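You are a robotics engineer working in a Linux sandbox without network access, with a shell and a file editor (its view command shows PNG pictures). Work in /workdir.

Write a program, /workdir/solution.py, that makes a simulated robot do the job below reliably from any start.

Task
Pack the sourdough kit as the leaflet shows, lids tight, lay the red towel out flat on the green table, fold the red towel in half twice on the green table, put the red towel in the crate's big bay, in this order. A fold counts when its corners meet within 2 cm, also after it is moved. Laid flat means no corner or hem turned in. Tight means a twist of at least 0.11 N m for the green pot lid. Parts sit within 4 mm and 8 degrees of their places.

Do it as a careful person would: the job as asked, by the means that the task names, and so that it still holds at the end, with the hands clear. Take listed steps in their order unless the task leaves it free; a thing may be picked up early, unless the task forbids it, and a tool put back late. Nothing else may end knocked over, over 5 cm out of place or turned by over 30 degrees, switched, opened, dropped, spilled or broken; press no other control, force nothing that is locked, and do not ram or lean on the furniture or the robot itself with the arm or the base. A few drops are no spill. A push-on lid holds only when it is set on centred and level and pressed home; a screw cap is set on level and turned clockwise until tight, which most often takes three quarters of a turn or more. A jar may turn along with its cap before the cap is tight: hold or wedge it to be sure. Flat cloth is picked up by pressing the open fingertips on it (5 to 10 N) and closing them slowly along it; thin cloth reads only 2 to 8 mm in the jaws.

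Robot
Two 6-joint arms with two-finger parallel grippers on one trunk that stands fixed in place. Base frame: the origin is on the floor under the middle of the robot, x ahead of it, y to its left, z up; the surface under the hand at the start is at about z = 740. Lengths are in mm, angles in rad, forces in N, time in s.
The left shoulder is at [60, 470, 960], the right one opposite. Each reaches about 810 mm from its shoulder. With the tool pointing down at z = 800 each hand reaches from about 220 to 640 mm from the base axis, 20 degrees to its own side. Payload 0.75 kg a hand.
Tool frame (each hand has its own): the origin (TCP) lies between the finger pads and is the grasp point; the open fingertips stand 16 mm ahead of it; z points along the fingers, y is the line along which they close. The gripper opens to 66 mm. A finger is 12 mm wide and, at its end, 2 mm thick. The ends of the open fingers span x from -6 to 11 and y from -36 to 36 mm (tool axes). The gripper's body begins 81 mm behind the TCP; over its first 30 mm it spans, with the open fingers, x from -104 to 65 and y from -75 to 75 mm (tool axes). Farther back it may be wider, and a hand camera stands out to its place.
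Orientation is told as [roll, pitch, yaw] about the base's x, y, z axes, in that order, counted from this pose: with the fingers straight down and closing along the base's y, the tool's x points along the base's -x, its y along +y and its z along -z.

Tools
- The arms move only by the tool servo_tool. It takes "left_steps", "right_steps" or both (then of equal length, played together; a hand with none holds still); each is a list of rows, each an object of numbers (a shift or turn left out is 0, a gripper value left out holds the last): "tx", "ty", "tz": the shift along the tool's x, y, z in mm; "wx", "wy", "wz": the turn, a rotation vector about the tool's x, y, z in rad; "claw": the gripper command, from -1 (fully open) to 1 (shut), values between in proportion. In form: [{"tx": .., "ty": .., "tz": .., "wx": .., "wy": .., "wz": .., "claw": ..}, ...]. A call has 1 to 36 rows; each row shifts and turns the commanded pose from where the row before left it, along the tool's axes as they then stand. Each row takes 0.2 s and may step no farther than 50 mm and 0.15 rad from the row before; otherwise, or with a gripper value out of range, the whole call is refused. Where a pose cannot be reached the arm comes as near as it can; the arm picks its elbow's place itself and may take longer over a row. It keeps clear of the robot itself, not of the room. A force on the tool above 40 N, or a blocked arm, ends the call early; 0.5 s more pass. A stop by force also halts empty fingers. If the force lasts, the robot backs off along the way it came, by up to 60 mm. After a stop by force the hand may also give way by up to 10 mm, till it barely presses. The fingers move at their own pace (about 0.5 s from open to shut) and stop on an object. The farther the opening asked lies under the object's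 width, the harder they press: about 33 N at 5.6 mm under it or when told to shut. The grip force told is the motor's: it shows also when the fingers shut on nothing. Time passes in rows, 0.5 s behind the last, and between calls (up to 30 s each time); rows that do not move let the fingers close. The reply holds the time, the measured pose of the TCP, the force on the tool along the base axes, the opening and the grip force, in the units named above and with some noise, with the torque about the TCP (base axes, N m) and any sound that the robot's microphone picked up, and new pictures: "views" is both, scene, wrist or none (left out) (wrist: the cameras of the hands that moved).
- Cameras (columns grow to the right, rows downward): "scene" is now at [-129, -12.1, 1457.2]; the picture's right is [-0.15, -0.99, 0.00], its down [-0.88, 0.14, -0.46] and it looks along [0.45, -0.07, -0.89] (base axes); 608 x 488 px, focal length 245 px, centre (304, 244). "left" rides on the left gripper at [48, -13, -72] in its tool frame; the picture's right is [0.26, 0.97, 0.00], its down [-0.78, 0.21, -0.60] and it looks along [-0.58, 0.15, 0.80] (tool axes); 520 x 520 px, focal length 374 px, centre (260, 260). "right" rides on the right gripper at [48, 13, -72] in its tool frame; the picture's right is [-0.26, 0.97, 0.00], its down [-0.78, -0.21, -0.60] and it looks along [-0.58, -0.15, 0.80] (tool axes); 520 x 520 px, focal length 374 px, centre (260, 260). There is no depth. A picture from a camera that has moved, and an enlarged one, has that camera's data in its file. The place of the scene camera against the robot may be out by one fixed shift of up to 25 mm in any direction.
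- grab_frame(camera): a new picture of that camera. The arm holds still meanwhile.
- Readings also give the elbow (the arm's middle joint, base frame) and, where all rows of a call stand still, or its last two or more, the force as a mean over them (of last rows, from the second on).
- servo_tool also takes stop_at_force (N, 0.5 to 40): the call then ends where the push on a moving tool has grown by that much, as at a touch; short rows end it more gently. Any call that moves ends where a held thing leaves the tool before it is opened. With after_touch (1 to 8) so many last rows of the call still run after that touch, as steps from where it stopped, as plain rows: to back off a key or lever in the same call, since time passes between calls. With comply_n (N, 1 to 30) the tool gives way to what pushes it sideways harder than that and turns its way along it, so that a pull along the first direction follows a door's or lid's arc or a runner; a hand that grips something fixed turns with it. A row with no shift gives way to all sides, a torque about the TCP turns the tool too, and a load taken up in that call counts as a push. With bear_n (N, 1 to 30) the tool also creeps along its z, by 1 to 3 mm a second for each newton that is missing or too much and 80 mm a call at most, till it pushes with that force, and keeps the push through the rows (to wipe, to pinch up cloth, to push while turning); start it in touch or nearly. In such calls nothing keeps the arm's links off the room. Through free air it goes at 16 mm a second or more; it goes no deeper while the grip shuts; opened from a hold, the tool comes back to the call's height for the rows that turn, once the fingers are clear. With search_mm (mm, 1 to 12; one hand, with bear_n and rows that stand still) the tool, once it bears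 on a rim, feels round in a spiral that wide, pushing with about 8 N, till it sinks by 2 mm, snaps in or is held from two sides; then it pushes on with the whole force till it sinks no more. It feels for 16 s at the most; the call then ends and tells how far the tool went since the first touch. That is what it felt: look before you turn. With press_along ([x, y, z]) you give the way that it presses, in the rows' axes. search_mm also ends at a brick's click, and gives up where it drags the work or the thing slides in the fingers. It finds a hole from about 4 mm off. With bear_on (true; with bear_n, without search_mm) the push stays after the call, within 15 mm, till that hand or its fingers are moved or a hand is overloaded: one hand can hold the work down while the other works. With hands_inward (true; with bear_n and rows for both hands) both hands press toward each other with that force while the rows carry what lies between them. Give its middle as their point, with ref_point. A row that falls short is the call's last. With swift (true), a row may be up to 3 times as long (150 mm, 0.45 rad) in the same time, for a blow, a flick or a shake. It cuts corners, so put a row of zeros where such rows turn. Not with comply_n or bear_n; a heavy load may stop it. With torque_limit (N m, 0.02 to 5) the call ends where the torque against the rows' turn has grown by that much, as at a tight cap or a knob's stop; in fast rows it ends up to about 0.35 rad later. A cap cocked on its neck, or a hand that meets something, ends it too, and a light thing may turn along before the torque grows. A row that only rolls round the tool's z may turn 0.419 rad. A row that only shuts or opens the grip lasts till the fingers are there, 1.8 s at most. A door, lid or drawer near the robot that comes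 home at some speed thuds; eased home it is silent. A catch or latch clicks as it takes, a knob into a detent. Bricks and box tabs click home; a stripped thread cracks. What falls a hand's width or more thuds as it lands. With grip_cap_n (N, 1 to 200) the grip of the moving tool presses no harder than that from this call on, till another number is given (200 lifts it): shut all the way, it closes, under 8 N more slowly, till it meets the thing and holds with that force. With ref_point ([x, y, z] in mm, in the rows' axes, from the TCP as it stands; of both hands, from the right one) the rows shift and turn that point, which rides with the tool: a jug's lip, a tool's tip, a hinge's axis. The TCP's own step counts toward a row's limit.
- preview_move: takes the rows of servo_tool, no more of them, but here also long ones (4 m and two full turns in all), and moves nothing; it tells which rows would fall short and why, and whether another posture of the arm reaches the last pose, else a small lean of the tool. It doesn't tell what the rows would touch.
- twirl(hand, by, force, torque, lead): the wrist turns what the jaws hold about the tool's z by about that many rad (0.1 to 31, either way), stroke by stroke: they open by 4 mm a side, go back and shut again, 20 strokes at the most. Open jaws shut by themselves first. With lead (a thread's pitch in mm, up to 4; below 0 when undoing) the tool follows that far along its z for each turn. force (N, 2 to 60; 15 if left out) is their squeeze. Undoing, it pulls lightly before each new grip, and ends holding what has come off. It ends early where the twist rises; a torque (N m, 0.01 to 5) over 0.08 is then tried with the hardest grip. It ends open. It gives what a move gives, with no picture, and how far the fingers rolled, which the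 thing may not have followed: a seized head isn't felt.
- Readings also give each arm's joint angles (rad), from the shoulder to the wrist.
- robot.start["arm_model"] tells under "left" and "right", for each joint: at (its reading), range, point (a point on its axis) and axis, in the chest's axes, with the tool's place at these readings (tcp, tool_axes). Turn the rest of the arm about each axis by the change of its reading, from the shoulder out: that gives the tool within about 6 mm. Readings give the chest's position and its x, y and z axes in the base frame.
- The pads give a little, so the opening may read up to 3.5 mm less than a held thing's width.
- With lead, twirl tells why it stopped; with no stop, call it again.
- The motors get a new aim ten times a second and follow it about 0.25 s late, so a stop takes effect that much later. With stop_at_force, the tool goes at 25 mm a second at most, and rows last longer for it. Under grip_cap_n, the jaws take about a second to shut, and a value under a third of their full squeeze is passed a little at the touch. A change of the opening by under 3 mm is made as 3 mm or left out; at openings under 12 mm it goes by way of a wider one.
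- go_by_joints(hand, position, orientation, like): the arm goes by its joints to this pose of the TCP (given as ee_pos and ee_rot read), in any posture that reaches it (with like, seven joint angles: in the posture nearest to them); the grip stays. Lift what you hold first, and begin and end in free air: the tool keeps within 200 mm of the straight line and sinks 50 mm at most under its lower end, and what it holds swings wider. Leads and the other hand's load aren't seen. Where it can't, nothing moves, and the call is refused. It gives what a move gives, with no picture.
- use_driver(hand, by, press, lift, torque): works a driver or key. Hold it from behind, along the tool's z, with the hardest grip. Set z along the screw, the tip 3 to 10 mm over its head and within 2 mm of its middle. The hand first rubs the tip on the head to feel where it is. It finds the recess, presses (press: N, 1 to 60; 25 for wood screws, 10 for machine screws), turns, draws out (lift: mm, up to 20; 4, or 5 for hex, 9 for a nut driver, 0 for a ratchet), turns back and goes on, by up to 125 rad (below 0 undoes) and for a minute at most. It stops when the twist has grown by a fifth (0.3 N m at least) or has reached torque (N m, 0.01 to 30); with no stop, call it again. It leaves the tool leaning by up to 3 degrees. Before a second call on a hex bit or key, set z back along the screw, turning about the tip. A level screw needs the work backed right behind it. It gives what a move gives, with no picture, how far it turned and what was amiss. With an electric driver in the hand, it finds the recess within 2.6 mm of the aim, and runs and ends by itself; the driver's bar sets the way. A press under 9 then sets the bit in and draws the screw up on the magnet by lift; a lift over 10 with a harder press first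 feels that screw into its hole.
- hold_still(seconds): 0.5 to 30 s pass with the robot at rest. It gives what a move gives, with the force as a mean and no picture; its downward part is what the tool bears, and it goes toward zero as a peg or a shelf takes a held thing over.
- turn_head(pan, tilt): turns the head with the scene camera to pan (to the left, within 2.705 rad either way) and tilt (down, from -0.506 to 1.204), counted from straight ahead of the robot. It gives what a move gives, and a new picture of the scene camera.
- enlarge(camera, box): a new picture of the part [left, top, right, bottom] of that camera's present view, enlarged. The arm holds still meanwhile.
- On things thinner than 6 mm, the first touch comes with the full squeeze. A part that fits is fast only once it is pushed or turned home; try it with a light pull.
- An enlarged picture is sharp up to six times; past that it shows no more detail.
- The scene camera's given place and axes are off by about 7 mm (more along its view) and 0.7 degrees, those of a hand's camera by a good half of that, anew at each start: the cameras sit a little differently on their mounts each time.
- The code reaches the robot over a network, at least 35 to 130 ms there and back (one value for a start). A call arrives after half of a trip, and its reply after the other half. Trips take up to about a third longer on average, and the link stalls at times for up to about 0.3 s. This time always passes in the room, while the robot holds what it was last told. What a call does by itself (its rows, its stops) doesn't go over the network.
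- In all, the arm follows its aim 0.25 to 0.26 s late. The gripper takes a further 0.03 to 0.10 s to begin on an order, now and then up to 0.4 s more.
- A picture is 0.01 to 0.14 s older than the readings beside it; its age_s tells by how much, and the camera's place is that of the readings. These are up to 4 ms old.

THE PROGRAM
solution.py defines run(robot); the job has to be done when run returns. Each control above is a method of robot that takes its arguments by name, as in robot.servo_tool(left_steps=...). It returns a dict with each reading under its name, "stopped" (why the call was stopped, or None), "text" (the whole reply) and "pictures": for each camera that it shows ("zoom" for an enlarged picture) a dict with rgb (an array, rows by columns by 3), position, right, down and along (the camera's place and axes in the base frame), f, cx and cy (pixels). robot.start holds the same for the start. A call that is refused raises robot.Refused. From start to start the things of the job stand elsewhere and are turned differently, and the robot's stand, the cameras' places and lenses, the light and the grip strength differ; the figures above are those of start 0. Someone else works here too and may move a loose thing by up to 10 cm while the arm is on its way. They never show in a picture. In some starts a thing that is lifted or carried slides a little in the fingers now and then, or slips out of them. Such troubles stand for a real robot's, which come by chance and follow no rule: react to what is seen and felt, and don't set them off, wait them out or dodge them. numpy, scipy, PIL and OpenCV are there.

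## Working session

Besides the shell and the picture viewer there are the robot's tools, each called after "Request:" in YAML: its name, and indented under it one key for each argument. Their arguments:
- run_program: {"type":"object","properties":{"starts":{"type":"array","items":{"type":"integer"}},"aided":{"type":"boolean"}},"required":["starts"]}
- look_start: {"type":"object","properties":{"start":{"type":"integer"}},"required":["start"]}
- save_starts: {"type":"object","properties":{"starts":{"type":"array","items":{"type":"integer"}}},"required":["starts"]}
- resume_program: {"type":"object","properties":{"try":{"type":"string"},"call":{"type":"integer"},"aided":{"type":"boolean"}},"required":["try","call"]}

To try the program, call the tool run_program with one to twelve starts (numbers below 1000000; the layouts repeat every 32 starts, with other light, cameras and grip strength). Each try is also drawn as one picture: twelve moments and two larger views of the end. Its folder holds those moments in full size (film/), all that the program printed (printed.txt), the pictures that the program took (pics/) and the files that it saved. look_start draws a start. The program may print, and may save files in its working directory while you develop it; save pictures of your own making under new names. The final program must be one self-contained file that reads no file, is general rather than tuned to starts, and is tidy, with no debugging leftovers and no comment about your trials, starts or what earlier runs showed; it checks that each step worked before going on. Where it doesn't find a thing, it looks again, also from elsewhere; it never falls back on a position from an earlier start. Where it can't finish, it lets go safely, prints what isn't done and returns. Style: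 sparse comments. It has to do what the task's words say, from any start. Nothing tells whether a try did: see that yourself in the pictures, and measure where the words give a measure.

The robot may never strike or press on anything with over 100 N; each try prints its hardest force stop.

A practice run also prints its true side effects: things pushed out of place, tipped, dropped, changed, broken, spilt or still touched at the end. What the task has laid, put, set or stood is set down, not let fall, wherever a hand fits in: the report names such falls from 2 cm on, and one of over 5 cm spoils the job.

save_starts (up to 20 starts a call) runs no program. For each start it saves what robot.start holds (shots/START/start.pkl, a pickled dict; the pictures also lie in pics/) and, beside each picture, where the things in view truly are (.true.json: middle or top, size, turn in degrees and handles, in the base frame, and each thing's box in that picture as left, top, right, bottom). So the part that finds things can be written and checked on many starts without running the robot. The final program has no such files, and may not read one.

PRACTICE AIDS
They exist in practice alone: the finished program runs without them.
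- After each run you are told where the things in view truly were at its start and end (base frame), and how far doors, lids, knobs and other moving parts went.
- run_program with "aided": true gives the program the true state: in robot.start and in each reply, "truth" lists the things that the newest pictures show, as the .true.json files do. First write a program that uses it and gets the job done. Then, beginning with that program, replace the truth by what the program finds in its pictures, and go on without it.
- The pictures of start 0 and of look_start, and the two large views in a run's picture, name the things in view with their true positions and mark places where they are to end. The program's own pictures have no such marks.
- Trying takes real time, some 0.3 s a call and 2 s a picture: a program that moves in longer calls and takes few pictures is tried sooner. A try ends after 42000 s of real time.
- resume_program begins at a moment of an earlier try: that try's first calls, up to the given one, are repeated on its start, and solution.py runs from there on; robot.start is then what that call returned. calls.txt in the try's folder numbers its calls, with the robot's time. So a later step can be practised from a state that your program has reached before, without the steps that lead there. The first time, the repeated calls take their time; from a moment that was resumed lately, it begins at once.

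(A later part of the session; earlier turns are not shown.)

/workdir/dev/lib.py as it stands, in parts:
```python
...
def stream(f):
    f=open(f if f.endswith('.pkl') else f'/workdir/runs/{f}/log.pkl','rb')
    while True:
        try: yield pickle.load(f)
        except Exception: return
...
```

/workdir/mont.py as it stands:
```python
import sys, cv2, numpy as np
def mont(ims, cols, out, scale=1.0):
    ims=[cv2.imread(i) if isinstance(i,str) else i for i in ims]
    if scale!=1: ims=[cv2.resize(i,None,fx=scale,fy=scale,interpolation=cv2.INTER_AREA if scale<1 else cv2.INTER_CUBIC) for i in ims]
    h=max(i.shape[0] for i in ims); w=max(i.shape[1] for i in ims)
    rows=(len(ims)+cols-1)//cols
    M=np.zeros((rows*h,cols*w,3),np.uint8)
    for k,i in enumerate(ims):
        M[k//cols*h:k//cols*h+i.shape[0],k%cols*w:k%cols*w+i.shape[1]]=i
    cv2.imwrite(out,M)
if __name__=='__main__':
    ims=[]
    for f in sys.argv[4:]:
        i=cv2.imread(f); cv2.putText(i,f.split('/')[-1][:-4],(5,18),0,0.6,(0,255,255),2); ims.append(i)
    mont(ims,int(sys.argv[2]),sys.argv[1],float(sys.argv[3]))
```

```bash
cd /workdir; grep -v '#DBG' src/20_view.py
```

```text
# ---------------------------------------------------------------- pictures

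# Each tint is a stretch in the plane of log(R/G) and log(B/G), with a tolerance.
TINTS = {
    'table': ((-.22, -.13), (-.29, -.19), .10),
    'green': ((-.60, -.28), (-1.2, -.48), .19),
    'yellow': ((.08, -.72), (.32, -1.9), .20),
    'blue': ((-.41, .21), (-.7, .5), .22),
    'purple': ((.19, .19), (.65, .65), .16),
    'red': ((.66, -.13), (1.7, -.3), .24),
    'wood': ((.12, -.24), (.30, -.60), .11),
    'grey': ((.01, -.07), (-.01, .06), .10),
}


class View:
    """A picture and the pose T of its camera."""

    def __init__(self, rgb, T, f, centre):
        self.T, self.f, self.centre = T, f, np.asarray(centre) - 0.5
        self.rgb = cv2.GaussianBlur(np.asarray(rgb, np.float32), (0, 0), 0.8)
        self.size = np.array(self.rgb.shape[1::-1])
        self.clear = np.ones(self.rgb.shape[:2], np.float32)
        logs = np.log(self.rgb + 6)
        self.chroma = logs[..., ::2] - logs[..., 1:2]
        usual = np.float32([-.255, -.155])
        table = norm(self.chroma[::4, ::4] - usual, axis=2) < .16
        self.maps, self.light = {}, 150.0
        if table.sum() > 200:
            self.chroma -= np.median(self.chroma[::4, ::4][table], 0) - usual
            self.light = np.median(self.rgb[::4, ::4, 1][table])
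        redness, blueness = np.moveaxis(self.chroma, 2, 0)
        glare = np.clip((self.rgb[..., 0] - 232) / 12, 0, 1) * (blueness < 0)  # it bleaches wood and red cloth
        redness += glare * np.clip(np.maximum(np.minimum(-0.5 * blueness, 0.2) - redness, 3 * redness - 0.75), 0, 0.25)

    @property
    def eye(self):
        return self.T[:3, 3]

    def tint(self, name):
        if name not in self.maps:
            if name == 'white':
                self.maps[name] = self.tint('grey') * np.clip(5 * self.rgb[..., 1] / self.light - 2.2, 0, 1)
            else:
                a, b, tolerance = map(np.float32, TINTS[name])
                along = np.clip((self.chroma - a) @ (b - a) / ((b - a) @ (b - a)), 0, 1)
                off = norm(self.chroma - a - along[..., None] * (b - a), axis=2)
                self.maps[name] = np.clip(2 - 1.5 * off / tolerance, 0, 1)
        return self.maps[name]

    def project(self, points):
        d = (np.asarray(points) - self.eye) @ self.T[:3, :3]
        return d[..., :2] / np.maximum(d[..., 2:], 1) * self.f + self.centre

    def onto(self, pixels, z):
        d = (np.asarray(pixels) - self.centre) / self.f @ self.T[:3, :2].T + self.T[:3, 2]
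        return self.eye + d * (z - self.eye[2]) / d[..., 2:]

    def sees(self, points):
        return sample(self.clear, self.project(points)) > 0.99


def sample(image, pixels):
    grid = np.asarray(pixels, np.float32)
    if not grid.size:
        return np.zeros(grid.shape[:-1] + image.shape[2:])
    values = cv2.remap(image, grid.reshape(-1, grid.shape[-2], 2), None, cv2.INTER_LINEAR)
    return values.reshape(grid.shape[:-1] + image.shape[2:])


def camera_pose(picture):
    axes = np.array([picture['right'], picture['down'], picture['along']], float).T
    return pose(picture['position'], Rotation.from_matrix(axes).as_matrix())


def blobs(mask, least):
    """The connected patches of a mask, largest first."""
    count, labels, stats, _ = cv2.connectedComponentsWithStats(np.uint8(mask))
    order = sorted(range(1, count), key=lambda k: -stats[k, 4])
    return [labels == k for k in order if stats[k, 4] >= least]


# ---------------------------------------------------------------- shapes

def drum(radius, low, high):
    return np.array([-radius, -radius, low]), np.array([radius, radius, high]), True


def block(low, high):
    return np.array(low, float), np.array(high, float), False


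def line(a, b, out, step):
    """Edge samples: each a point, the edge's direction and the way out of the coloured side."""
    a, b = np.array(a, float), np.array(b, float)
    count = int(np.clip(norm(b - a) / step, 1, 120))
    points = a + (np.arange(count)[:, None] + 0.5) / count * (b - a)
    return np.stack(np.broadcast_arrays(points, unit(b - a), out), 1)


def ring(centre, radius, step, outward=1.0, rise=0.0):
    angles = np.linspace(0, 2 * np.pi, int(2 * np.pi * radius / step) + 6, endpoint=False)
    radial = np.c_[np.cos(angles), np.sin(angles), 0 * angles]
    return np.stack([centre + radius * radial, np.cross(Z, radial), outward * radial + rise * Z], 1)


def drum_outline(low, high, eye, step):
    radius, edges = high[0], []
    for z, side in ((low[2], -1), (high[2], 1)):
        rim = ring(z * Z, radius, step, 0.7, 0.7 * side)
        wall_shows = rim[:, 0, :2] @ eye[:2] > radius ** 2
        edges.append(rim[wall_shows != (side * (eye[2] - z) > 0)])
    if norm(eye[:2]) > radius:
        for side in (-1, 1):
            out = heading(bearing(eye) + side * np.arccos(radius / norm(eye[:2])))
            edges.append(line(radius * out + low[2] * Z, radius * out + high[2] * Z, out, step))
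    return edges


def block_outline(low, high, eye, step):
    faces = [(k, side, bound[k]) for k in range(3) for side, bound in ((-1, low), (1, high))]
    edges = []
    for i, si, ci in faces:
        for j, sj, cj in faces:
            if i != j and si * (eye[i] - ci) > 0 >= sj * (eye[j] - cj):
                a, b, out = low.copy(), high.copy(), np.zeros(3)
                a[[i, j]] = b[[i, j]] = ci, cj
                out[[i, j]] = 0.7 * si, 0.7 * sj
                edges.append(line(a, b, out, step))
    return edges


class Thing:
    """A rigid thing made of drums and blocks; T is the pose of the middle of its foot."""

    def __init__(self, name, tint, solids, rims=(), seat=None):
        self.name, self.tint, self.solids, self.rims, self.seat = name, tint, solids, rims, seat
        self.is_round = solids[0][2]
        self.radius = max(high[0] for _, high, _ in solids)
        self.width = 2 * max(high[1] for _, high, _ in solids)
        self.height = max([high[2] for _, high, _ in solids] + [centre[2] for centre, _ in rims])
        self.turns = 24 if self.is_round else 2
        self.T, self.was_held = None, False

    @property
    def foot(self):
        return self.T[:3, 3]

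    @property
    def middle(self):
        return carry(self.T, self.height / 2 * Z)

    @property
    def top(self):
        return max(carry(self.T, corners)[:, 2].max() for corners in self.corners())

    def girth(self, hold):
        """Its width between the fingers when hold is its pose in the tool frame."""
        return self.height if abs(hold[1, 2]) > 0.7 else self.width

    def posed(self, middle, yaw, fallen):
        return pose(middle, spin(yaw * Z) @ spin(np.pi / 2 * fallen * X)) @ pose(-self.height / 2 * Z)

    def corners(self):
        """For each solid, points that span it, in the thing's own frame."""
        for low, high, is_round in self.solids:
            plan = (ring(0 * Z, high[0], 12)[:, 0, :2] if is_round else
                    [(x, y) for x in np.linspace(low[0], high[0], 5) for y in (low[1], high[1])])
            yield np.array([[x, y, z] for x, y in plan for z in (low[2], high[2])])

    def cast(self, eye, points):
        """Where the rays from the eye first meet the thing; 1 is at the points."""
        back = inverse(self.T)
        o = carry(back, eye)
        d = carry(back, points) - o + 1e-9
        nearest = np.full(len(d), np.inf)
        for low, high, is_round in self.solids:
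            a, b = (low - o) / d, (high - o) / d
            near, far = np.minimum(a, b).max(1), np.maximum(a, b).min(1)
            if is_round:
                A, B = (d[:, :2] ** 2).sum(1), d[:, :2] @ o[:2]
                root = np.sqrt(np.maximum(B * B - A * (o[:2] @ o[:2] - high[0] ** 2), 0))
                near, far = np.maximum(near, (-B - root) / A), np.minimum(far, (root - B) / A)
            nearest = np.where((0 < near) & (near < far), np.minimum(nearest, near), nearest)
        return nearest

    def contour(self, eye, step):
        return np.vstack([edge for low, high, is_round in self.solids
                          for edge in (drum_outline if is_round else block_outline)(low, high, eye, step)])

    def markings(self, step):
        return [ring(np.array(centre, float), radius, step, -1.0) for centre, radius in self.rims]

    def outline(self, view):
        step = 4 * norm(view.eye - self.middle) / view.f
        contour = self.contour(carry(inverse(self.T), view.eye), step)
        edges = np.vstack([contour] + self.markings(step)) @ self.T[:3, :3].T
        edges[:, 0] += self.foot
        meets = self.cast(view.eye, edges[:, 0] + 0.8 * edges[:, 2])
        return edges[np.where(np.arange(len(edges)) < len(contour), np.isinf(meets), meets > 0.999)]


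class Crate(Thing):
    DECK, FLOOR = 23.0, 5.0
    HOLES = ((-78, -161, 27.3), (0, -161, 24.85), (78, -161, 22.4), (78, -95, 19.9), (-82, -95, 20.4))
    SLOT = np.array([0, -93.0, 0])
    BAY = np.array([0, 62.0, FLOOR])

    def __init__(self):
        solids = [block((-126, -195, 0), (126, -65, self.DECK)), block((-126, 190, 0), (126, 195, 36)),
                  block((-126, -65, 0), (-121, 195, 36)), block((121, -65, 0), (126, 195, 36))]
        super().__init__('crate', 'wood', solids, [((x, y, self.DECK), r) for x, y, r in self.HOLES])

    def contour(self, eye, step):
        edges = super().contour(eye, step)
        inside = (np.abs(edges[:, 0, :2]) < (125, 194)).all(1)
        edges[inside, 0, 2] = np.maximum(edges[inside, 0, 2], self.FLOOR)
        return edges

    def markings(self, step):
        slot = self.SLOT + self.DECK * Z
        sides = [line(slot + side * across - along, slot + side * across + along, -side * unit(across), step)
                 for across, along in ((3.05 * Y, 40 * X), (41.3 * X, 2 * Y)) for side in (-1, 1)]
        return super().markings(step) + sides


class Table(Thing):
    def __init__(self):
        super().__init__('table', 'table', [block((-350, -600, -25), (350, 600, 0))])

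    def contour(self, eye, step):
        edges = super().contour(eye, step)
        return edges[edges[:, 0, 2] > -0.1]


class Fingers(Thing):
    """The two wedges of a gripper, in its tool frame."""

    def __init__(self, opening):
        super().__init__('fingers', 'grey', [drum(1, 0, 1)])
        self.opening, self.T = opening, pose()

    def hulls(self, view, length):
        for side in (-1, 1):
            corners = np.array([[x, side * (self.opening / 2 + y), 15.7 - d] for d in (0, length)
                                for x in (8.4 + .196 * d, -1.6 - .353 * d) for y in (.095 * d, 1.65 + .445 * d)])
            yield corners[cv2.convexHull(np.float32(view.project(corners)), returnPoints=False)[:, 0]]

    def outline(self, view):
        edges = np.vstack([line(a, b, unit(np.cross(b - a, a - view.eye)), 0.8)
                           for hull in self.hulls(view, 30) for a, b in zip(hull, np.roll(hull, -1, 0))])
        return edges[edges[:, 0, 2] > -6]

    def mask(self, view):
        for hull in self.hulls(view, 75):
            corners = np.int32(view.project(hull))
            cv2.fillConvexPoly(view.clear, corners, 0.0)
            cv2.polylines(view.clear, [corners], True, 0.0, 5)


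# ---------------------------------------------------------------- fitting shapes to pictures

def trace(view, thing, others=()):
    """The thing's visible edge points, their pixels and their outward normals in the picture."""
    edges = thing.outline(view)
    edges = edges[view.sees(edges[:, 0])]
    for other in others:
        if other is not thing:
            behind = np.inf if other.tint == thing.tint else 1.0
            edges = edges[(other.cast(view.eye, edges[:, 0] + 1.5 * edges[:, 2] + 1.5 * Z) >= behind)
                          & (other.cast(view.eye, edges[:, 0] - edges[:, 2] + 1.5 * Z) >= 1.0)]
    pixels = view.project(edges[:, 0])
    normals = unit(view.project(edges[:, 0] + edges[:, 1]) - pixels)[:, ::-1] * (1, -1)
    outward = ((view.project(edges[:, 0] + edges[:, 2]) - pixels) * normals).sum(1)
    return edges[:, 0], pixels, normals * np.sign(outward)[:, None]


def probe(view, tint, pixels, normals, reach, any_edge=False):
    """How far out along each normal the picture's edge lies, and how distinct it is (0 to 1)."""
    steps = np.arange(-reach - 3.5, reach + 3.6, 0.5)
    grid = pixels[:, None] + steps[:, None] * normals[:, None]
    beside = normals[:, None, ::-1] * (1.2, -1.2)
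    rgb = (sample(view.rgb, grid + beside) + sample(view.rgb, grid - beside)) / 2
    member, clear = sample(view.tint(tint), grid), sample(view.clear, grid) > 0.99
    change = (rgb[:, 4:-8] - rgb[:, 8:-4]) / (rgb.mean((1, 2), keepdims=True) + 20)
    contrast = norm(change, axis=2)
    fitting = np.maximum(member[:, :-12] - member[:, 12:], 0)
    if tint in ('wood', 'white'):
        fitting = np.maximum(fitting, member[:, :-12] * np.minimum(change[..., 0] * 8, 1))
    if any_edge:
        fitting = np.maximum(fitting, np.minimum(5 * contrast, 0.7))
    fitting *= clear[:, :-12] & clear[:, 12:]
    before, middle, after = contrast[:, :-2], contrast[:, 1:-1], contrast[:, 2:]
    fitting = fitting[:, 1:-1] * (middle >= np.maximum(before, after))
    offsets = steps[7:-7] + (after - before) / np.maximum(8 * middle - 4 * before - 4 * after, 1e-3)
    best = np.arange(len(pixels)), (middle * fitting * np.exp(-0.5 * (steps[7:-7] / reach) ** 2)).argmax(1)
    return np.clip(offsets[best], -reach, reach), fitting[best]


def match(view, traces, reach, width=3):
    """The shift of the traced outlines, within reach pixels, that best agrees with the tints."""
    span = np.arange(-(reach // width), reach // width + 1) * width
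    shifts = np.stack(np.meshgrid(span, span), -1).reshape(-1, 1, 2)
    score, count = np.zeros(len(shifts)), 8
    for tint, (_, pixels, normals) in traces:
        if len(pixels):
            some = slice(None, None, 1 + len(pixels) // 120)
            at, out = pixels[some] + shifts, width * normals[some]
            inside, outside = sample(view.tint(tint), at - out), sample(view.tint(tint), at + out)
            if tint == 'wood':
                darker = sample(view.rgb, at + out)[..., 0] / (sample(view.rgb, at - out)[..., 0] + 1)
                outside = outside * np.clip(5 * darker - 3.7, 0, 1)
            score += (inside * (1 - outside) * sample(view.clear, at + out)).sum(1)
            count += at.shape[1]
    best = score.argmax()
    return score[best] / count, shifts[best, 0]


def overlap(view, thing, others):
    """How well the thing's coloured faces take in the patch of its tint, which glare and labels may thin out."""
    steps = np.linspace(-0.72, 0.72, 40) * max(thing.height, 2 * thing.radius)
    points = thing.middle + np.array(list(itertools.product(steps, steps))) @ view.T[:3, :2].T
    for other in others:
        if other is not thing:
            points = points[other.cast(view.eye, points) >= (np.inf if other.tint == thing.tint else 1.0)]
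    points = points[view.sees(points)]
    depths = np.minimum(thing.cast(view.eye, points), 2)
    hits = carry(inverse(thing.T), view.eye + depths[:, None] * (points - view.eye))
    expected = depths < 2
    for centre, radius in thing.rims:
        expected &= norm(hits - centre, axis=1) > radius + 1
    seen = sample(view.tint(thing.tint), view.project(points)) > 0.5
    inside, filled = (expected & seen).sum() / (10 + np.array([seen.sum(), expected.sum()]))
    return inside * min(filled / 0.3, 0.8 + 0.2 * filled)


def slide(view, thing, poses, shifts):
    """Leaves the thing at the pose and shift whose outline lies best on the picture's edges."""
    soft = cv2.GaussianBlur(np.log(view.rgb + 15), (0, 0), 2.5)
    slopes = [cv2.Sobel(soft, cv2.CV_32F, 1 - k, k) * view.clear[..., None] for k in (0, 1)]
    options = []
    for thing.T in poses:
        points, _, normals = (values[::3] for values in trace(view, thing))
        if len(points) > 8:
            pixels = view.project(points + shifts[:, None])
            across = norm(sum(sample(slopes[k], pixels) * normals[:, k, None] for k in (0, 1)), axis=2)
            scores = np.tanh(across / 0.5).mean(1) - 0.003 * norm(shifts, axis=1)
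            options.append((scores.max(), shifted(thing.T, shifts[scores.argmax()])))
    thing.T = max(options, key=first, default=(0, thing.T))[1]


def aim(view, things, others, reach, rolls=(0,)):
    """Turns the camera so that the outlines of the things roughly cover them."""
    start, options = view.T, []
    for roll in rolls:
        view.T = start @ pose(R=spin(roll * DEG * Z))
        score, shift = match(view, [(thing.tint, trace(view, thing, others)) for thing in things], reach, 4)
        options.append((score, view.T @ pose(R=spin(np.array([shift[1], -shift[0], 0]) * 0.85 / view.f))))
    view.T = max(options, key=first)[1]


def align(view, loose, others=(), camera=spread(0, 0, 0, 0, 0, 0), reaches=(6, 4, 2.5, 2), start=None, any_edge=False):
    """Moves the camera and the loose things ({thing: covariance}) till their edges meet the picture's.

    Returns the share of each thing's outline that was found, and the camera's new covariance."""
    bodies = [view] + list(loose)
    origins = [view.T if start is None else start] + [thing.T for thing in loose]
    prior = np.zeros((6 * len(bodies),) * 2)
    for k, covariance in enumerate([camera] + list(loose.values())):
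        prior[6 * k:6 * k + 6, 6 * k:6 * k + 6] = np.linalg.inv(covariance)
    found, normal = dict.fromkeys(loose, 0.0), prior
    for reach in reaches:
        slopes, offsets, strengths = [], [], []
        for k, thing in enumerate(loose, 1):
            points, pixels, normals = trace(view, thing, others)
            if len(points) < 4:
                continue
            offset, strength = probe(view, thing.tint, pixels, normals, reach, any_edge)
            found[thing] = ((strength > 0.3) & (np.abs(offset) < 1.5)).sum() / (len(points) + 8)
            depth = (points - view.eye) @ view.T[:3, 2]
            pull = np.c_[view.f * normals, -((pixels - view.centre) * normals).sum(1)] / depth[:, None]
            pull = pull @ view.T[:3, :3].T
            slope = np.zeros((len(points), len(prior)))
            slope[:, :6] = -np.c_[pull, np.cross(points - view.eye, pull)]
            slope[:, 6 * k:6 * k + 6] = np.c_[pull, np.cross(points - thing.foot, pull)]
            slopes.append(slope)
            offsets.append(offset)
            strengths.append(strength * (strength > 0.2))
        if not slopes:
            break
        slope, offset, strength = np.vstack(slopes), np.concatenate(offsets), np.concatenate(strengths)
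        gone = np.concatenate([gap(origin, body.T) for origin, body in zip(origins, bodies)])
        step = np.zeros(len(prior))
        for scale in (1, 0.5, 0.35, 0.3):
            weight = strength / (1 + ((offset - slope @ step) / (scale * reach)) ** 2) ** 2
            normal = slope.T @ (weight[:, None] * slope) + prior
            step = np.linalg.solve(normal, slope.T @ (weight * offset) - prior @ gone)
        for body, twist in zip(bodies, step.reshape(-1, 6)):
            body.T = nudged(body.T, twist)
    return found, np.linalg.inv(normal)[:6, :6]
```

```bash
cd /workdir; python3 - <<'E'
import cv2
a=cv2.imread('runs/037_start77/d0443_survey.jpg'); print(a.shape)
cv2.imwrite('v/a.png', cv2.resize(a,None,fx=0.8,fy=0.8,interpolation=cv2.INTER_AREA)[100:700])
E
cat dev/lib.py; ls dev; cat dev/x11.py dev/x13.py dev/ident.py
```

```text
(976, 1824, 3)
import os,sys,glob,json,pickle,time
sys.path.insert(0,'/workdir')
from mont import mont
for f in sorted(glob.glob('/workdir/src/*.py'))+['/workdir/dev/dbg.py']: exec(compile(open(f).read(),f,'exec'))
np.set_printoptions(precision=2,suppress=True,linewidth=200)
def pic(f):
    j=json.load(open(f[:-4]+'.json')); j['rgb']=cv2.imread(f)[:,:,::-1].copy(); return j
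def vw(f):
    j=pic(f); return View(j['rgb'],camera_pose(j),j['f'],(j['cx'],j['cy']))
def tw(g): return g*[1,1,1,1/DEG,1/DEG,1/DEG]
def reading(r,h): return pose(r[h+'_ee_pos'],Rotation.from_euler('xyz',r[h+'_ee_rot']).as_matrix()@np.diag([-1.,1,-1]))
def truthT(t):
    if 'top' in t: return standing(t['top'])
    return standing(t['centre'],t['yaw']*DEG,t['foot_top_z'][0])
DBG['offline']=True
def stream(f):
    f=open(f if f.endswith('.pkl') else f'/workdir/runs/{f}/log.pkl','rb')
    while True:
        try: yield pickle.load(f)
        except Exception: return
def loadv(f):
    if not f.endswith('.pkl'): a,b,c=f.split('/'); f='/workdir/runs/%s_start%s/v%04d.pkl'%(a,b,int(c))
    png,T,fo,c,t,g=pickle.load(open(f,'rb')); return View(cv2.imdecode(png,1),T,fo,c),t,(g if g is not None else 0*Z)
def ortho(v,centre,half,z,k=1.4):
    n=int(2*half*k); a=np.linspace(half,-half,n); P=np.stack(np.broadcast_arrays(centre[0]+a[:,None],centre[1]+a[None],z),-1)
    I=np.uint8(np.clip(sample(v.rgb,v.project(P))*150/v.light,0,255))[...,::-1].copy()
    return I,lambda p:tuple(int(x) for x in ((centre[1]-p[1]+half)*k,(centre[0]-p[0]+half)*k))
def grid(T,cols):
    T=T+[0*T[0]]*(-len(T)%cols); cv2.imwrite('/workdir/v/a.png',np.vstack([np.hstack(T[i:i+cols]) for i in range(0,len(T),cols)]))
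70_towel_021.py
75_fold_026.py
an1.py
base0.py
cal_1.pkl
cal_11.pkl
chain.py
col0.py
corners.pkl
crate0.py
crate1.py
dbg.py
err0.pkl
err5.pkl
fin0.py
geo0.py
h1.py
h2.py
h3.py
h4.py
holds.pkl
ident.py
idx.pkl
kin0.py
kmock.py
lib.py
mock.py
outl.pkl
packed.pkl
plan_pic.py
replay.py
src_027
src_028
src_030b
state.py
t1.py
t10.py
t11.py
t12.py
t13.py
t14.py
t15.py
t16.py
t17.py
t18.py
t19.py
t2.py
t20.py
t21.py
t22.py
t23.py
t24.py
t25.py
t26.py
t27.py
t28.py
t29.py
t3.py
t30.py
t31.py
t32.py
t33.py
t34.py
t35.py
t36.py
t37.py
t38.py
t4.py
t40.py
t41.py
t42.py
t43.py
t44.py
t45.py
t46.py
t47.py
t48.py
t49.py
t5.py
t50.py
t51.py
t52.py
t53.py
t54.py
t55.py
t56.py
t57.py
t58.py
t59.py
t6.py
t60.py
t61.py
t62.py
t63.py
t64.py
t65.py
t66.py
t67.py
t68.py
t7.py
t70.py
t71.py
t72.py
t73.py
t74.py
t75.py
t76.py
t77.py
t78.py
t8.py
t80.py
t81.py
t82.py
t83.py
t84.py
t85.py
t86.py
t87.py
t88.py
t89.py
t9.py
t90.py
t91.py
t92.py
tl.py
tm.py
trails.pkl
v49.pkl
vis0.py
vv.py
x1.py
x10.py
x11.py
x12.py
x13.py
x14.py
x15.py
x16.py
x2.py
x2_028.py
x3.py
x4.py
x5.py
x6.py
x7.py
x8.py
x9.py
def run(robot):
    _pickle.dump(robot.start, open('start.pkl', 'wb'))
    rig = Rig(robot); s = Scene(rig); p, f = Packer(rig, s), Folder(rig, s)
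    DBG.update(cap=160 * 60); real = lambda: _time.time() - DBG['t0']
    try:
        s.survey(); gauge(s); s.calibrate()
        if not attempt(p.pack): attempt(p.let_go); s.parts = list(s.packed)
        log('PACKED', len(s.packed), 'real %.0f' % real()); checkpoint(s, 'packed')
        for k in range(3):
            log('TOWEL', attempt(lambda: put_towel_away(s, p, f)), 'real %.0f' % real())
            s.survey(); cloth('END')
            for part in s.parts: seated(p, part)
            if real() > DBG["cap"] - 2700: break
        attempt(p.let_go); attempt(p.put_rest_back)
    except Cap: log('CAP')
def clear(rig, s, p):
    for _ in range(2):
        for part in sorted([t for t in s.parts if t.T is not None], key=lambda t: -t.height) + [s.rest]:
            if part.T is None or part.foot[1] > 520: continue
            cost, hold, arm = min(((*p.transfer(p.relief(part), arm, part, part.T), arm) for arm in rig.arms), key=lambda o: o[0] + 40 * (o[2] is rig.right))
            if hold is None: log('CLEAR cannot', part.name); continue
            T = p.relief(part).best_pose(arm, part, part.T, hold, 22)[1]
            arm.grip(part.girth(hold) + 22)
            rig.follow({arm: Relief(s).route(arm, shifted(T, 45 * Z)) + arm.path(T, 90, shifted(T, 45 * Z))})
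            arm.grip(0); log('CLEAR', part.name, arm.side, arm.width, 'real %.0f' % (_time.time() - DBG['t0']))
            spot = np.array([340, s.table.foot[1] + arm.sign * 680, TABLE + 150])
            arm.go(shifted(T, 130 * Z), reaching(arm, spot, downward(arm.radial(spot))), speed=240)
            arm.grip(OPEN); part.T = None
        s.survey()
        left = [t for t in DBG['now'] if t['name'] in list(TRUE_NAMES.values())[1:] + ['scraper rest'] and t['centre'][2] > 700 and t['centre'][1] < 520]
        log('CLEAR left', [(t['name'], t['centre']) for t in left])
        if not left: break
        for part in s.parts:
            if TRUE_NAMES[part.name] not in [t['name'] for t in left]: part.T = None
    s.parts, s.pots, s.lids, s.packed, s.rest.T, s.scraper.was_held, p.set_rest_aside = [], [], [], [s.brush, s.scraper], None, True, lambda: None
_survey = Scene.survey
def survey(self, *a):
    old = dict(DBG['truth']); _survey(self, *a); DBG['now'] = [t for k, t in DBG['truth'].items() if old.get(k) is not t]
Scene.survey = survey
STARTS = {0: [276, 86, 1070, 399, -216, 1014, -129, -12, 1457, 2449], 1: [464, 369, 983, 349, -44, 1018, -120, 9, 1465, 2760], 2: [364, 205, 1012, 328, -131, 1007, -124, -3, 1461, 2277], 3: [286, 40, 1076, 364, -279, 1003, -117, -4, 1468, 2683], 4: [360, 211, 1012, 268, -109, 1061, -124, 2, 1461, 3103], 5: [352, 22, 950, 356, -361, 1075, -118, -12, 1467, 2854], 6: [362, 673, 1060, 366, -262, 1015, -97, 0, 1494, 2306], 7: [341, 88, 976, 431, -302, 1016, -126, -10, 1460, 2625], 8: [273, 98, 1052, 321, -148, 1007, -107, -12, 1480, 2462], 9: [345, 76, 986, 361, -208, 974, -99, -1, 1490, 2478], 10: [386, 229, 1038, 342, -86, 1009, -102, 14, 1486, 2717], 11: [463, 304, 974, 328, -130, 982, -105, 1, 1482, 2279], 12: [344, 79, 994, 315, -160, 1040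, -124, 0, 1461, 3038], 13: [342, 87, 979, 352, -225, 1047, -102, 7, 1486, 2351], 14: [356, 218, 1011, 343, -79, 1014, -108, 1, 1478, 2718], 15: [395, 604, 939, 393, -444, 1049, -110, -17, 1477, 2284], 16: [437, 310, 1022, 345, -68, 994, -104, 6, 1484, 2966], 17: [354, 221, 1026, 278, -76, 1057, -121, -8, 1464, 2345], 18: [311, 169, 1058, 329, -129, 1042, -101, -6, 1488, 2460], 19: [396, 275, 1057, 346, -62, 990, -112, 8, 1474, 2687], 20: [341, 91, 1030, 348, -230, 1018, -126, -9, 1460, 2306], 21: [348, 62, 1017, 470, -360, 1015, -116, -14, 1470, 2711], 22: [286, 40, 1057, 402, -298, 1053, -122, -8, 1462, 3007], 23: [265, 118, 1081, 373, -186, 996, -123, -5, 1462, 2447], 24: [408, 221, 993, 347, -55, 1012, -129, 7, 1457, 2292], 25: [353, 223, 1067, 347, -55, 983, -110, 6, 1475, 2681], 26: [418, 261, 979, 286, -23, 1074, -126, -2, 1459, 2288], 27: [347, 66, 1024, 404, -225, 997, -104, -16, 1485, 2374], 28: [328, 132, 1035, 270, -103, 1060, -101, -2, 1488, 2865], 29: [304, 740, 1062, 324, -140, 1045, -102, 4, 1486, 2436], 30: [328, 135, 1040, 332, -120, 1045, -110, -2, 1476, 3028], 31: [286, 44, 1074, 433, -404, 1079, -119, -13, 1466, 2389]}
def identify(s):
    v = list(s['left_ee_pos']) + list(s['right_ee_pos']) + list(s['pictures']['scene']['position']) + [10 * s['pictures']['scene']['f']]
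    return min(STARTS, key=lambda i: norm(np.subtract(STARTS[i], v)))
class Cap(BaseException): pass
_record = record
def record(*a):
    _record(*a)
    if _time.time() - DBG['t0'] > DBG.get('cap', 1e9): raise Cap
import traceback as _tb
def attempt(step):
    try: step(); return True
    except Exception: log('EXCEPTION', _tb.format_exc())
_take = Packer.take
def take(self, arm, part, hold):
    ok = _take(self, arm, part, hold)
    where, lean, side = DBG.get('drops', {}).get(part.name, (None,) * 3)
    if ok and where and side in ('', arm.side):
        del DBG['drops'][part.name]; s = self.scene
        at = {'table': arm.tip * (1, 1, 0) + TABLE * Z, 'free': next(self.free_spots(Relief(s, part), 60), pose(arm.tip * (1, 1, 0) + TABLE * Z))[:3, 3], 'towel': GRID[s.towel > 0].mean(0) + 30 * Z, 'bay': carry(s.crate.T, 20 * Y), 'deck': carry(s.crate.T, [35, -125, 40])}[where]
        T = reaching(arm, at + 95 * Z, downward(arm.radial(at)), min(180 - tilt(hold) / DEG + lean, 60))
        Relief(s, part).travel({arm: T})
        log('DROP', part.name, where, 'tilt %.0f' % (tilt(arm.tool @ arm.hold) / DEG))
        arm.grip(OPEN); arm.go(shifted(arm.tool, 30 * Z)); arm.grip(0); arm.check_load()
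    return ok
Packer.take = take
```

View /workdir/v/a.png

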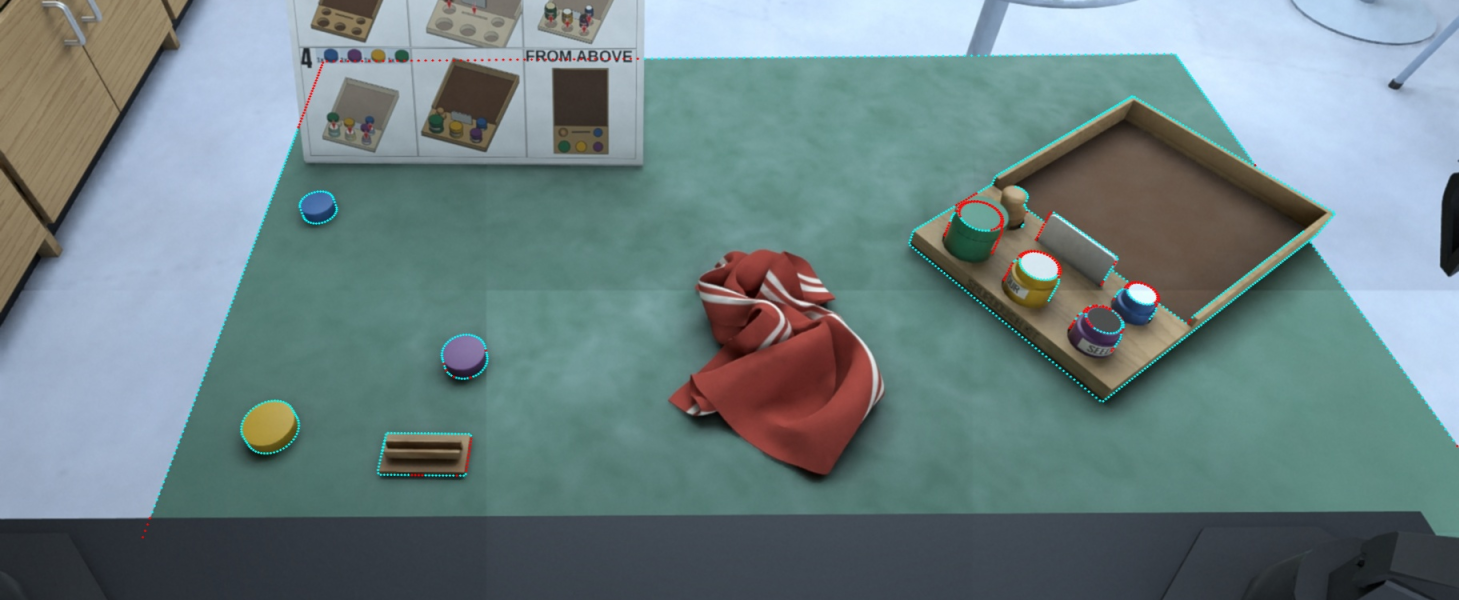

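```bash
cd /workdir; for r in 033 034 035 036 037; do for d in runs/${r}_start*; do grep -hE "pinch right.*lean (8|9|1[0-9]) " $d/out.txt | head -0; awk -v d=$d '/CHECKPOINT fold2/{f=1} /CHECKPOINT aside/{f=0} f&&/pinch right/{print d,$0}' $d/out.txt | sed 's/  */ /g' | cut -c1-130; done; done 2>/dev/null | head -50; cat dev/t81.py; cat dev/dbg.py
```

```text
runs/035_start0 405 668s pinch right [311.2 44.5 742. ] lean 8 [-9.3 5.4 0.2] 6.5 50.0 9
runs/035_start0 442 719s pinch right [ 444.5 -258.7 742. ] lean 0 [-6.5 7.5 6.5] 7.9 50.0 9
runs/035_start2 377 599s pinch right [312. 48. 742.] lean 8 [-7.7 3.7 -1. ] 4.6 50.0 9
runs/035_start2 414 650s pinch right [ 556. -288.2 742. ] lean 0 [6.2 1.1 5.5] 2.0 50.0 9
runs/035_start4 401 641s pinch right [318.3 45. 742. ] lean 8 [-7.4 4.8 0.2] 4.2 50.0 9
runs/035_start4 438 691s pinch right [ 451.6 -241.8 742. ] lean 0 [-8.8 11.5 6.4] 5.5 50.0 9
runs/035_start7 468 794s pinch right [435.6 1.7 742. ] lean 8 [ 4.1 -0.9 4.4] 0.0 28.1 9
runs/035_start7 483 815s pinch right [434.3 3.6 742. ] lean 8 [ 7.7 -1.6 2.1] 5.6 50.0 9
runs/035_start7 503 846s pinch right [ 494.4 -408.9 742. ] lean 0 [ 9.9 -1.5 8. ] 4.6 50.0 9
runs/037_start64 1057 1409s pinch right [312.6 53.9 742. ] lean 8 [-4.3 4.2 -0.1] 4.6 50.0 9
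runs/037_start64 1094 1464s pinch right [ 503.2 -261.7 742. ] lean 0 [-6.5 11.9 6.2] 8.0 50.0 9
runs/037_start65 1245 1876s pinch right [311.7 45.3 742. ] lean 8 [-7.7 8.7 5. ] 3.6 50.0 9
runs/037_start68 1430 1984s pinch right [316. 43.6 742. ] lean 8 [-7.8 3.1 0.3] 6.7 50.0 9
runs/037_start78 969 1354s pinch right [313.4 48.1 742. ] lean 8 [-9.5 6.4 2. ] 0.0 50.0 9
runs/037_start78 988 1377s pinch right [311.6 54.7 742. ] lean 8 [-9.2 6.5 1.5] 0.0 50.0 9
runs/037_start78 1007 1401s pinch right [311.8 59.9 742. ] lean 8 [-11. 5.9 -0.1] 2.3 50.0 9
runs/037_start78 1041 1442s pinch right [ 487.2 -248.2 742. ] lean 0 [-6.5 9.9 5.4] 3.0 50.0 9
runs/037_start79 1111 1536s pinch right [308.1 46. 742. ] lean 8 [-4.5 4.3 0.7] 4.3 50.0 9
runs/037_start79 1148 1588s pinch right [ 458.1 -366.8 742. ] lean 0 [-1.1 -0.8 6. ] 3.4 50.0 9
from lib import *
T=[]
for f in sys.argv[1:]:
    v,t,g=loadv(f); o=Outline(v,TABLE+8); I,px=ortho(v,o.corners.mean(0),140,TABLE+8)
    C=np.array(t['own_corners'])+g; gp=max(norm(a-b) for a in C for b in C)
    for k,c in enumerate(C[np.argsort(C[:,2])]): cv2.circle(I,px(v.onto(v.project(c),TABLE+8)),2,[(0,0,0),(255,0,0),(0,255,0),(255,255,255)][k],-1)
    cv2.putText(I,'%s gap %d'%(f,gp),(2,14),0,.5,(255,255,255),1); T.append(I)
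    print(f,int(gp),o.sides,'%.1f %.3f'%(o.flaw(),o.area),np.int32(C[np.argsort(C[:,2])]-C.mean(0)).tolist())
grid(T,4)
def draw(view, things, others=(), scale=1):
    I = cv2.resize(np.uint8(view.rgb[..., ::-1] * (0.6 + 0.4 * view.clear[..., None])), None, fx=scale, fy=scale, interpolation=cv2.INTER_CUBIC)
    for t in things:
        if t.T is None: continue
        P, u, n = trace(view, t, others)
        if len(P) < 2: continue
        o, s = probe(view, t.tint, u, n, 2)
        for a, oo, ss in zip(u, o, s):
            cv2.circle(I, tuple(int(x) for x in ((a + .5) * scale - .5) * 16), 14, (255, 255, 0) if ss > .3 and abs(oo) < 1.5 else (0, 0, 255), -1, cv2.LINE_AA, 4)
    return I


import sys as _sys, pickle as _pickle, time as _time, os as _os
np.set_printoptions(precision=1, suppress=True, linewidth=220)
DBG = {'n': 0, 'truth': {}, 't': 0, 'out': None, 'log': None, 'offline': False, 't0': _time.time()}
TRUE_NAMES = {'crate': 'sourdough kit crate', 'green pot': 'starter pot', 'yellow pot': 'flour pot', 'purple pot': 'seed pot', 'blue pot': 'salt pot', 'brush': 'round flour brush',
              'scraper': 'small bowl scraper', 'green lid': 'green pot lid', 'yellow lid': 'yellow pot lid', 'purple lid': 'purple pot lid', 'blue lid': 'blue pot lid'}
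def tw(g): return g * [1, 1, 1, 1 / DEG, 1 / DEG, 1 / DEG]
def log(*a):
    if DBG['offline']: return print(*a)
    if DBG['out'] is None: DBG['out'] = open('out.txt', 'w', buffering=1)
    print(f"{DBG['n']} {DBG['t']:.0f}s", *a, file=DBG['out'])
def record(name, k, r):
    DBG['n'] += 1; DBG['t'] = r.get('time_s', DBG['t'])
    for t in r.get('truth') or []: DBG['truth'][t['name']] = t
    if DBG['offline']: return
    if DBG['log'] is None: DBG['log'] = open('log.pkl', 'wb')
    _pickle.dump((name, k, {a: b for a, b in r.items() if a != 'pictures'}, _time.time() - DBG['t0']), DBG['log']); DBG['log'].flush()
    odd = {a: b for a, b in r.items() if not a.startswith(('left_', 'right_', 'chest', 'head')) and 'joints allow' not in a and 'times; it has' not in a and a != 'taken' and not a.startswith(('stops so', 'stopped in')) and a not in ('pictures', 'text', 'truth', 'time_s') and b is not None}
    if odd: log('  !', name, odd)
def show(tag, view, things=(), others=()):
    if not DBG['offline']: cv2.imwrite(f"d{DBG['n']:04d}_{tag}.jpg", draw(view, things, others))
def truth(thing, raw=False):
    t = DBG['truth'].get(TRUE_NAMES.get(thing.name, thing.name))
    if raw: return log('  RAW', t)
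    if t and thing.T is not None:
        log('  TRUE', thing.name, t['centre'], 'tilt', t['tilt'], 'yaw', t['yaw'], 'est-true', thing.middle - t['centre'] - DBG.get('gauge', 0), 'tilt %.1f' % (tilt(thing.T) / DEG), 'yaw %.1f' % (bearing(thing.T[:3, 0]) / DEG), {k: v for k, v in t.items() if k not in ('name', 'centre', 'size', 'yaw', 'tilt', 'foot_top_z')})
def gauge(scene):
    t = DBG['truth'].get('green table')
    if t: DBG['gauge'] = scene.table.foot - t['top']; log('gauge', DBG['gauge'])
def seated(packer, part):
    t = DBG['truth'].get(TRUE_NAMES.get(part.name, part.name)); c = DBG['truth'].get('sourdough kit crate')
    if t and c:
        C = standing(c['centre'], bearing(packer.scene.crate.T[:3, 0]))
        log('  SEAT', part.name, np.array(t['centre']) - carry(C @ part.seat, part.height / 2 * Z), 'tilt', t['tilt'], 'yaw', t['yaw'], 'z', t['foot_top_z'], 'crate', c['centre'][:2], c['yaw'], 'F', packer.rig.reply['right_ft_force'])
def snap(rig, tag, cams=()):
    if DBG['offline']: return
    u = rig.head.project(np.array([470, 60, 830.]))
    rgb = rig.call('enlarge', camera='scene', box=[u[0] - 115, u[1] - 92, u[0] + 115, u[1] + 92])['pictures']['zoom']['rgb']
    cv2.imwrite(f"s{DBG['n']:04d}_{tag}.jpg", np.asarray(rgb)[..., ::-1])
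    cloth(tag)
    for c in cams:
        cv2.imwrite(f"s{DBG['n']:04d}_{tag}_{c}.jpg", np.asarray(rig.call('grab_frame', camera=c)['pictures'][c]['rgb'])[..., ::-1])
def cloth(tag=''):
    t = DBG['truth'].get('red towel')
    if t: log('  CLOTH', tag, np.int32(t['own_corners']).tolist(), t['lies_open'], t['top_z'], {k: v for k, v in t.items() if k not in ('name', 'centre', 'corners', 'own_corners', 'lies_open', 'top_z', 'box')})
def show_outline(view, o):
    if DBG['offline']: return
    I = np.uint8(view.rgb[..., ::-1]).copy()
    for p in view.project(o.points[::3]): cv2.circle(I, tuple(map(int, p)), 1, (255, 255, 0), -1)
    for t in o.tips:
        a, b = view.project(np.array([t.point, t.point + 25 * t.out]))
        cv2.line(I, tuple(map(int, a)), tuple(map(int, b)), (0, 255, 255), 2); cv2.putText(I, '%.0f' % (t.angle / DEG), tuple(map(int, b)), 0, .7, (0, 255, 255), 2)
        if t.hem is not None: cv2.line(I, tuple(map(int, a)), tuple(map(int, view.project(t.point + 45 * t.hem))), (255, 0, 0), 3)
    I = cv2.copyMakeBorder(I, 0, 0, 0, max(660 - I.shape[1], 0), 0)
    x = int(np.clip(view.project(o.points).mean(0)[0] - 330, 0, I.shape[1] - 660))
    cv2.imwrite(f"s{DBG['n']:04d}_look.jpg", I[:, x:x + 660])
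    log('  look', 'area %.3f flaw %.1f' % (o.area, o.flaw()), o.sides, np.int32(o.corners[:, :2]).tolist(), [(np.int32(t.point[:2]).tolist(), int(t.angle / DEG)) for t in o.tips]); cloth()
    _pickle.dump((cv2.imencode('.png', np.uint8(view.rgb + .5))[1], view.T, view.f, view.centre + .5, DBG['truth'].get('red towel'), DBG.get('gauge')), open(f"v{DBG['n']:04d}.pkl", 'wb'))
def checkpoint(scene, tag, **more):
    rig = scene.rig
    st = dict(arms=[{k: v for k, v in vars(a).items() if k not in ('rig', 'load')} for a in rig.arms], head=(rig.head.T, rig.head.f, rig.head.centre + .5, rig.head.size),
              things={t.name: t.T for t in [scene.table, scene.crate, scene.rest] + scene.parts}, packed=[t.name for t in scene.packed], towel=scene.towel, leaflet=scene.leaflet, more=more, gauge=DBG.get('gauge', 0))
    _pickle.dump(st, open(f"ck_{DBG['n']:04d}_{tag}.pkl", 'wb')); log('CHECKPOINT', tag)
def restore(robot):
    import base64, zlib
    S = _pickle.loads(zlib.decompress(base64.b64decode(STATE)))
    now = robot.hold_still(seconds=0.5)['time_s']; st = S[min(S, key=lambda t: abs(t + 0.7 - now))]; log('RESUME', st['more']['name'], now)
    rig = Rig.__new__(Rig); rig.robot, rig.reply, rig.sounds = robot, robot.start, ''
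    rig.arms = rig.left, rig.right = Arm.__new__(Arm), Arm.__new__(Arm)
    for a, d in zip(rig.arms, st['arms']): vars(a).update(d, rig=rig, load=None)
    T, f, c, size = st['head']; rig.head = View(np.zeros((size[1], size[0], 3)), T, f, c)
    rig.call('hold_still', seconds=0.5)
    s = Scene(rig)
    for t in [s.table, s.crate, s.rest] + s.parts: t.T = st['things'][t.name]
    s.packed = [t for t in s.parts if t.name in st['packed']]; s.towel, s.leaflet = st['towel'], st['leaflet']; DBG['gauge'] = st['gauge']
    return rig, s, st['more']
```

```bash
cd /workdir/dev; export OMP_NUM_THREADS=1; for s in 64 65 68 78 79; do ls ../runs/037_start$s/v*.pkl | sed 's/.*v0*//; s/.pkl//' | tr '\n' ' ' | cut -c1-400; echo; done; python3 t81.py 037/78/963 037/78/981 037/78/1000 037/64/1051 037/65/1239 037/68/1424 037/79/1105 2>&1 | cut -c1-200; python3 - <<'E'
from lib import *
for s,a,b in ((78,964,970),(64,1052,1058),(65,1240,1246)):
  for i,e in enumerate(stream('037_start%d'%s),1):
    if a<=i<=b and e[0]=='servo_tool':
        r=e[2]; print(s,i,len(e[1]['right_steps']),r['right_ee_pos'],r['right_ft_force'],r['right_grip_width'])
    if i>b: break
E
```

```text
866 868 877 881 883 898 902 907 918 922 927 935 937 959 968 978 980 1005 1014 1016 1042 1050 1075 1089 1108 1110 1119 1123 1125 1142 1146 1151 1153 1176 1186 1196 1198 1222 1231 1242 1244 1253 1257 1259 1275 1282 1286 1288 1302 1306 1311 1325 1329 1334 1345 1349 1355 1372 1376 1381 1392 1396 1403 1407 1409 1424 1428 1433 1448 1452 1457 1469 1473 1478 1490 1494 1500 1514 1518 1523 1533 

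743 745 754 758 760 774 778 783 794 798 803 805 827 836 845 847 871 879 890 892 901 905 907 925 932 936 938 950 954 961 965 967 981 985 990 1002 1006 1012 1025 1029 1035 1050 1054 1059 1071 1075 1080 1089 1093 1098 1112 1116 1121 1129 1131 1153 1162 1171 1173 1197 1205 1207 1231 1239 1262 

916 918 927 931 933 950 954 959 971 975 980 982 1004 1013 1022 1024 1048 1056 1067 1069 1078 1082 1084 1101 1108 1112 1114 1126 1130 1135 1147 1151 1156 1173 1180 1184 1186 1198 1202 1207 1219 1223 1228 1244 1251 1255 1257 1277 1281 1286 1297 1301 1306 1314 1316 1338 1347 1356 1358 1382 1390 1392 1416 1424 1448 

795 797 806 810 812 824 828 833 844 848 853 855 877 886 895 897 921 929 931 955 963 981 1000 1025 1036 1055 1057 1067 1071 1073 1089 1096 1100 1102 1114 1118 1123 1140 1147 1151 1153 1172 1176 1181 1194 1198 1203 1217 1221 1227 1241 1245 1250 1262 1266 1272 1280 1282 1309 1311 1334 1336 1357 1365 1367 1390 1400 1410 1412 1435 1445 1455 1457 1482 1490 1501 1503 1512 1516 1518 1540 

841 843 852 856 858 871 875 880 888 890 915 924 933 935 957 959 979 988 997 999 1023 1031 1033 1059 1096 1104 1129 1144 1183 1185 1195 1199 1201 1216 1220 1225 1238 1242 1247 1255 1257 1280 1290 1300 1302 1327 1336 1338 1365 1395 1406 1408 1417 1421 1423 1439 1446 1450 1452 1471 1475 1480 1491 1495 1500 1517 1521 1526 

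037/78/963 16 [174.62 197.96 186.73 198.72] 13.4 0.257 [[4, -4, -1], [-3, 0, -1], [6, 0, 0], [-8, 4, 1]]
037/78/981 19 [173.68 198.64 188.85 203.58] 11.5 0.260 [[-2, 1, -2], [7, -4, -1], [5, -1, 1], [-10, 3, 2]]
037/78/1000 18 [174.88 199.57 187.92 202.38] 11.6 0.261 [[-1, 2, -2], [6, -4, -1], [4, -1, 1], [-9, 4, 2]]
Traceback (most recent call last):
  File "/workdir/dev/t81.py", line 4, in <module>
    v,t,g=loadv(f); o=Outline(v,TABLE+8); I,px=ortho(v,o.corners.mean(0),140,TABLE+8)
          ~~~~~^^^
  File "/workdir/dev/lib.py", line 23, in loadv
    png,T,fo,c,t,g=pickle.load(open(f,'rb')); return View(cv2.imdecode(png,1),T,fo,c),t,(g if g is not None else 0*Z)
                               ~~~~^^^^^^^^
FileNotFoundError: [Errno 2] No such file or directory: '/workdir/runs/037_start64/v1051.pkl'
78 964 1 [293.0, -619.3, 997.8] [-3.5, 2.5, -2.4] 50.2
78 965 20 [282.7, 40.0, 804.3] [0.9, 2.1, 2.5] 50.2
78 968 9 [283.2, 39.9, 759.9] [-1.7, -2.3, 15.3] 50.5
78 969 11 [302.4, 48.9, 760.4] [-7.0, -7.1, 11.9] 0.0
78 970 4 [308.4, 44.3, 767.5] [-1.4, -1.8, 0.7] 0.0
64 1052 20 [284.9, 60.1, 816.6] [1.0, -0.1, 2.8] 49.8
64 1053 1 [283.8, 58.4, 799.5] [0.8, 1.1, 2.0] 49.8
64 1056 8 [285.0, 57.1, 760.2] [-4.3, -10.1, 17.1] 49.8
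64 1057 11 [305.7, 62.9, 759.2] [-5.8, -9.0, 9.3] 4.6
64 1058 4 [310.4, 58.0, 770.2] [4.4, 13.4, -3.7] 4.2
65 1240 1 [295.7, -627.3, 998.2] [-3.5, 2.6, -3.2] 50.4
65 1241 20 [283.6, 50.2, 804.1] [0.5, 0.1, 2.7] 50.4
65 1244 9 [284.9, 48.7, 760.0] [-2.3, -5.0, 16.4] 50.5
65 1245 11 [303.0, 59.8, 763.9] [-5.5, -6.5, 12.6] 3.6
65 1246 4 [308.4, 52.9, 769.7] [4.5, 12.5, -3.3] 3.2
```

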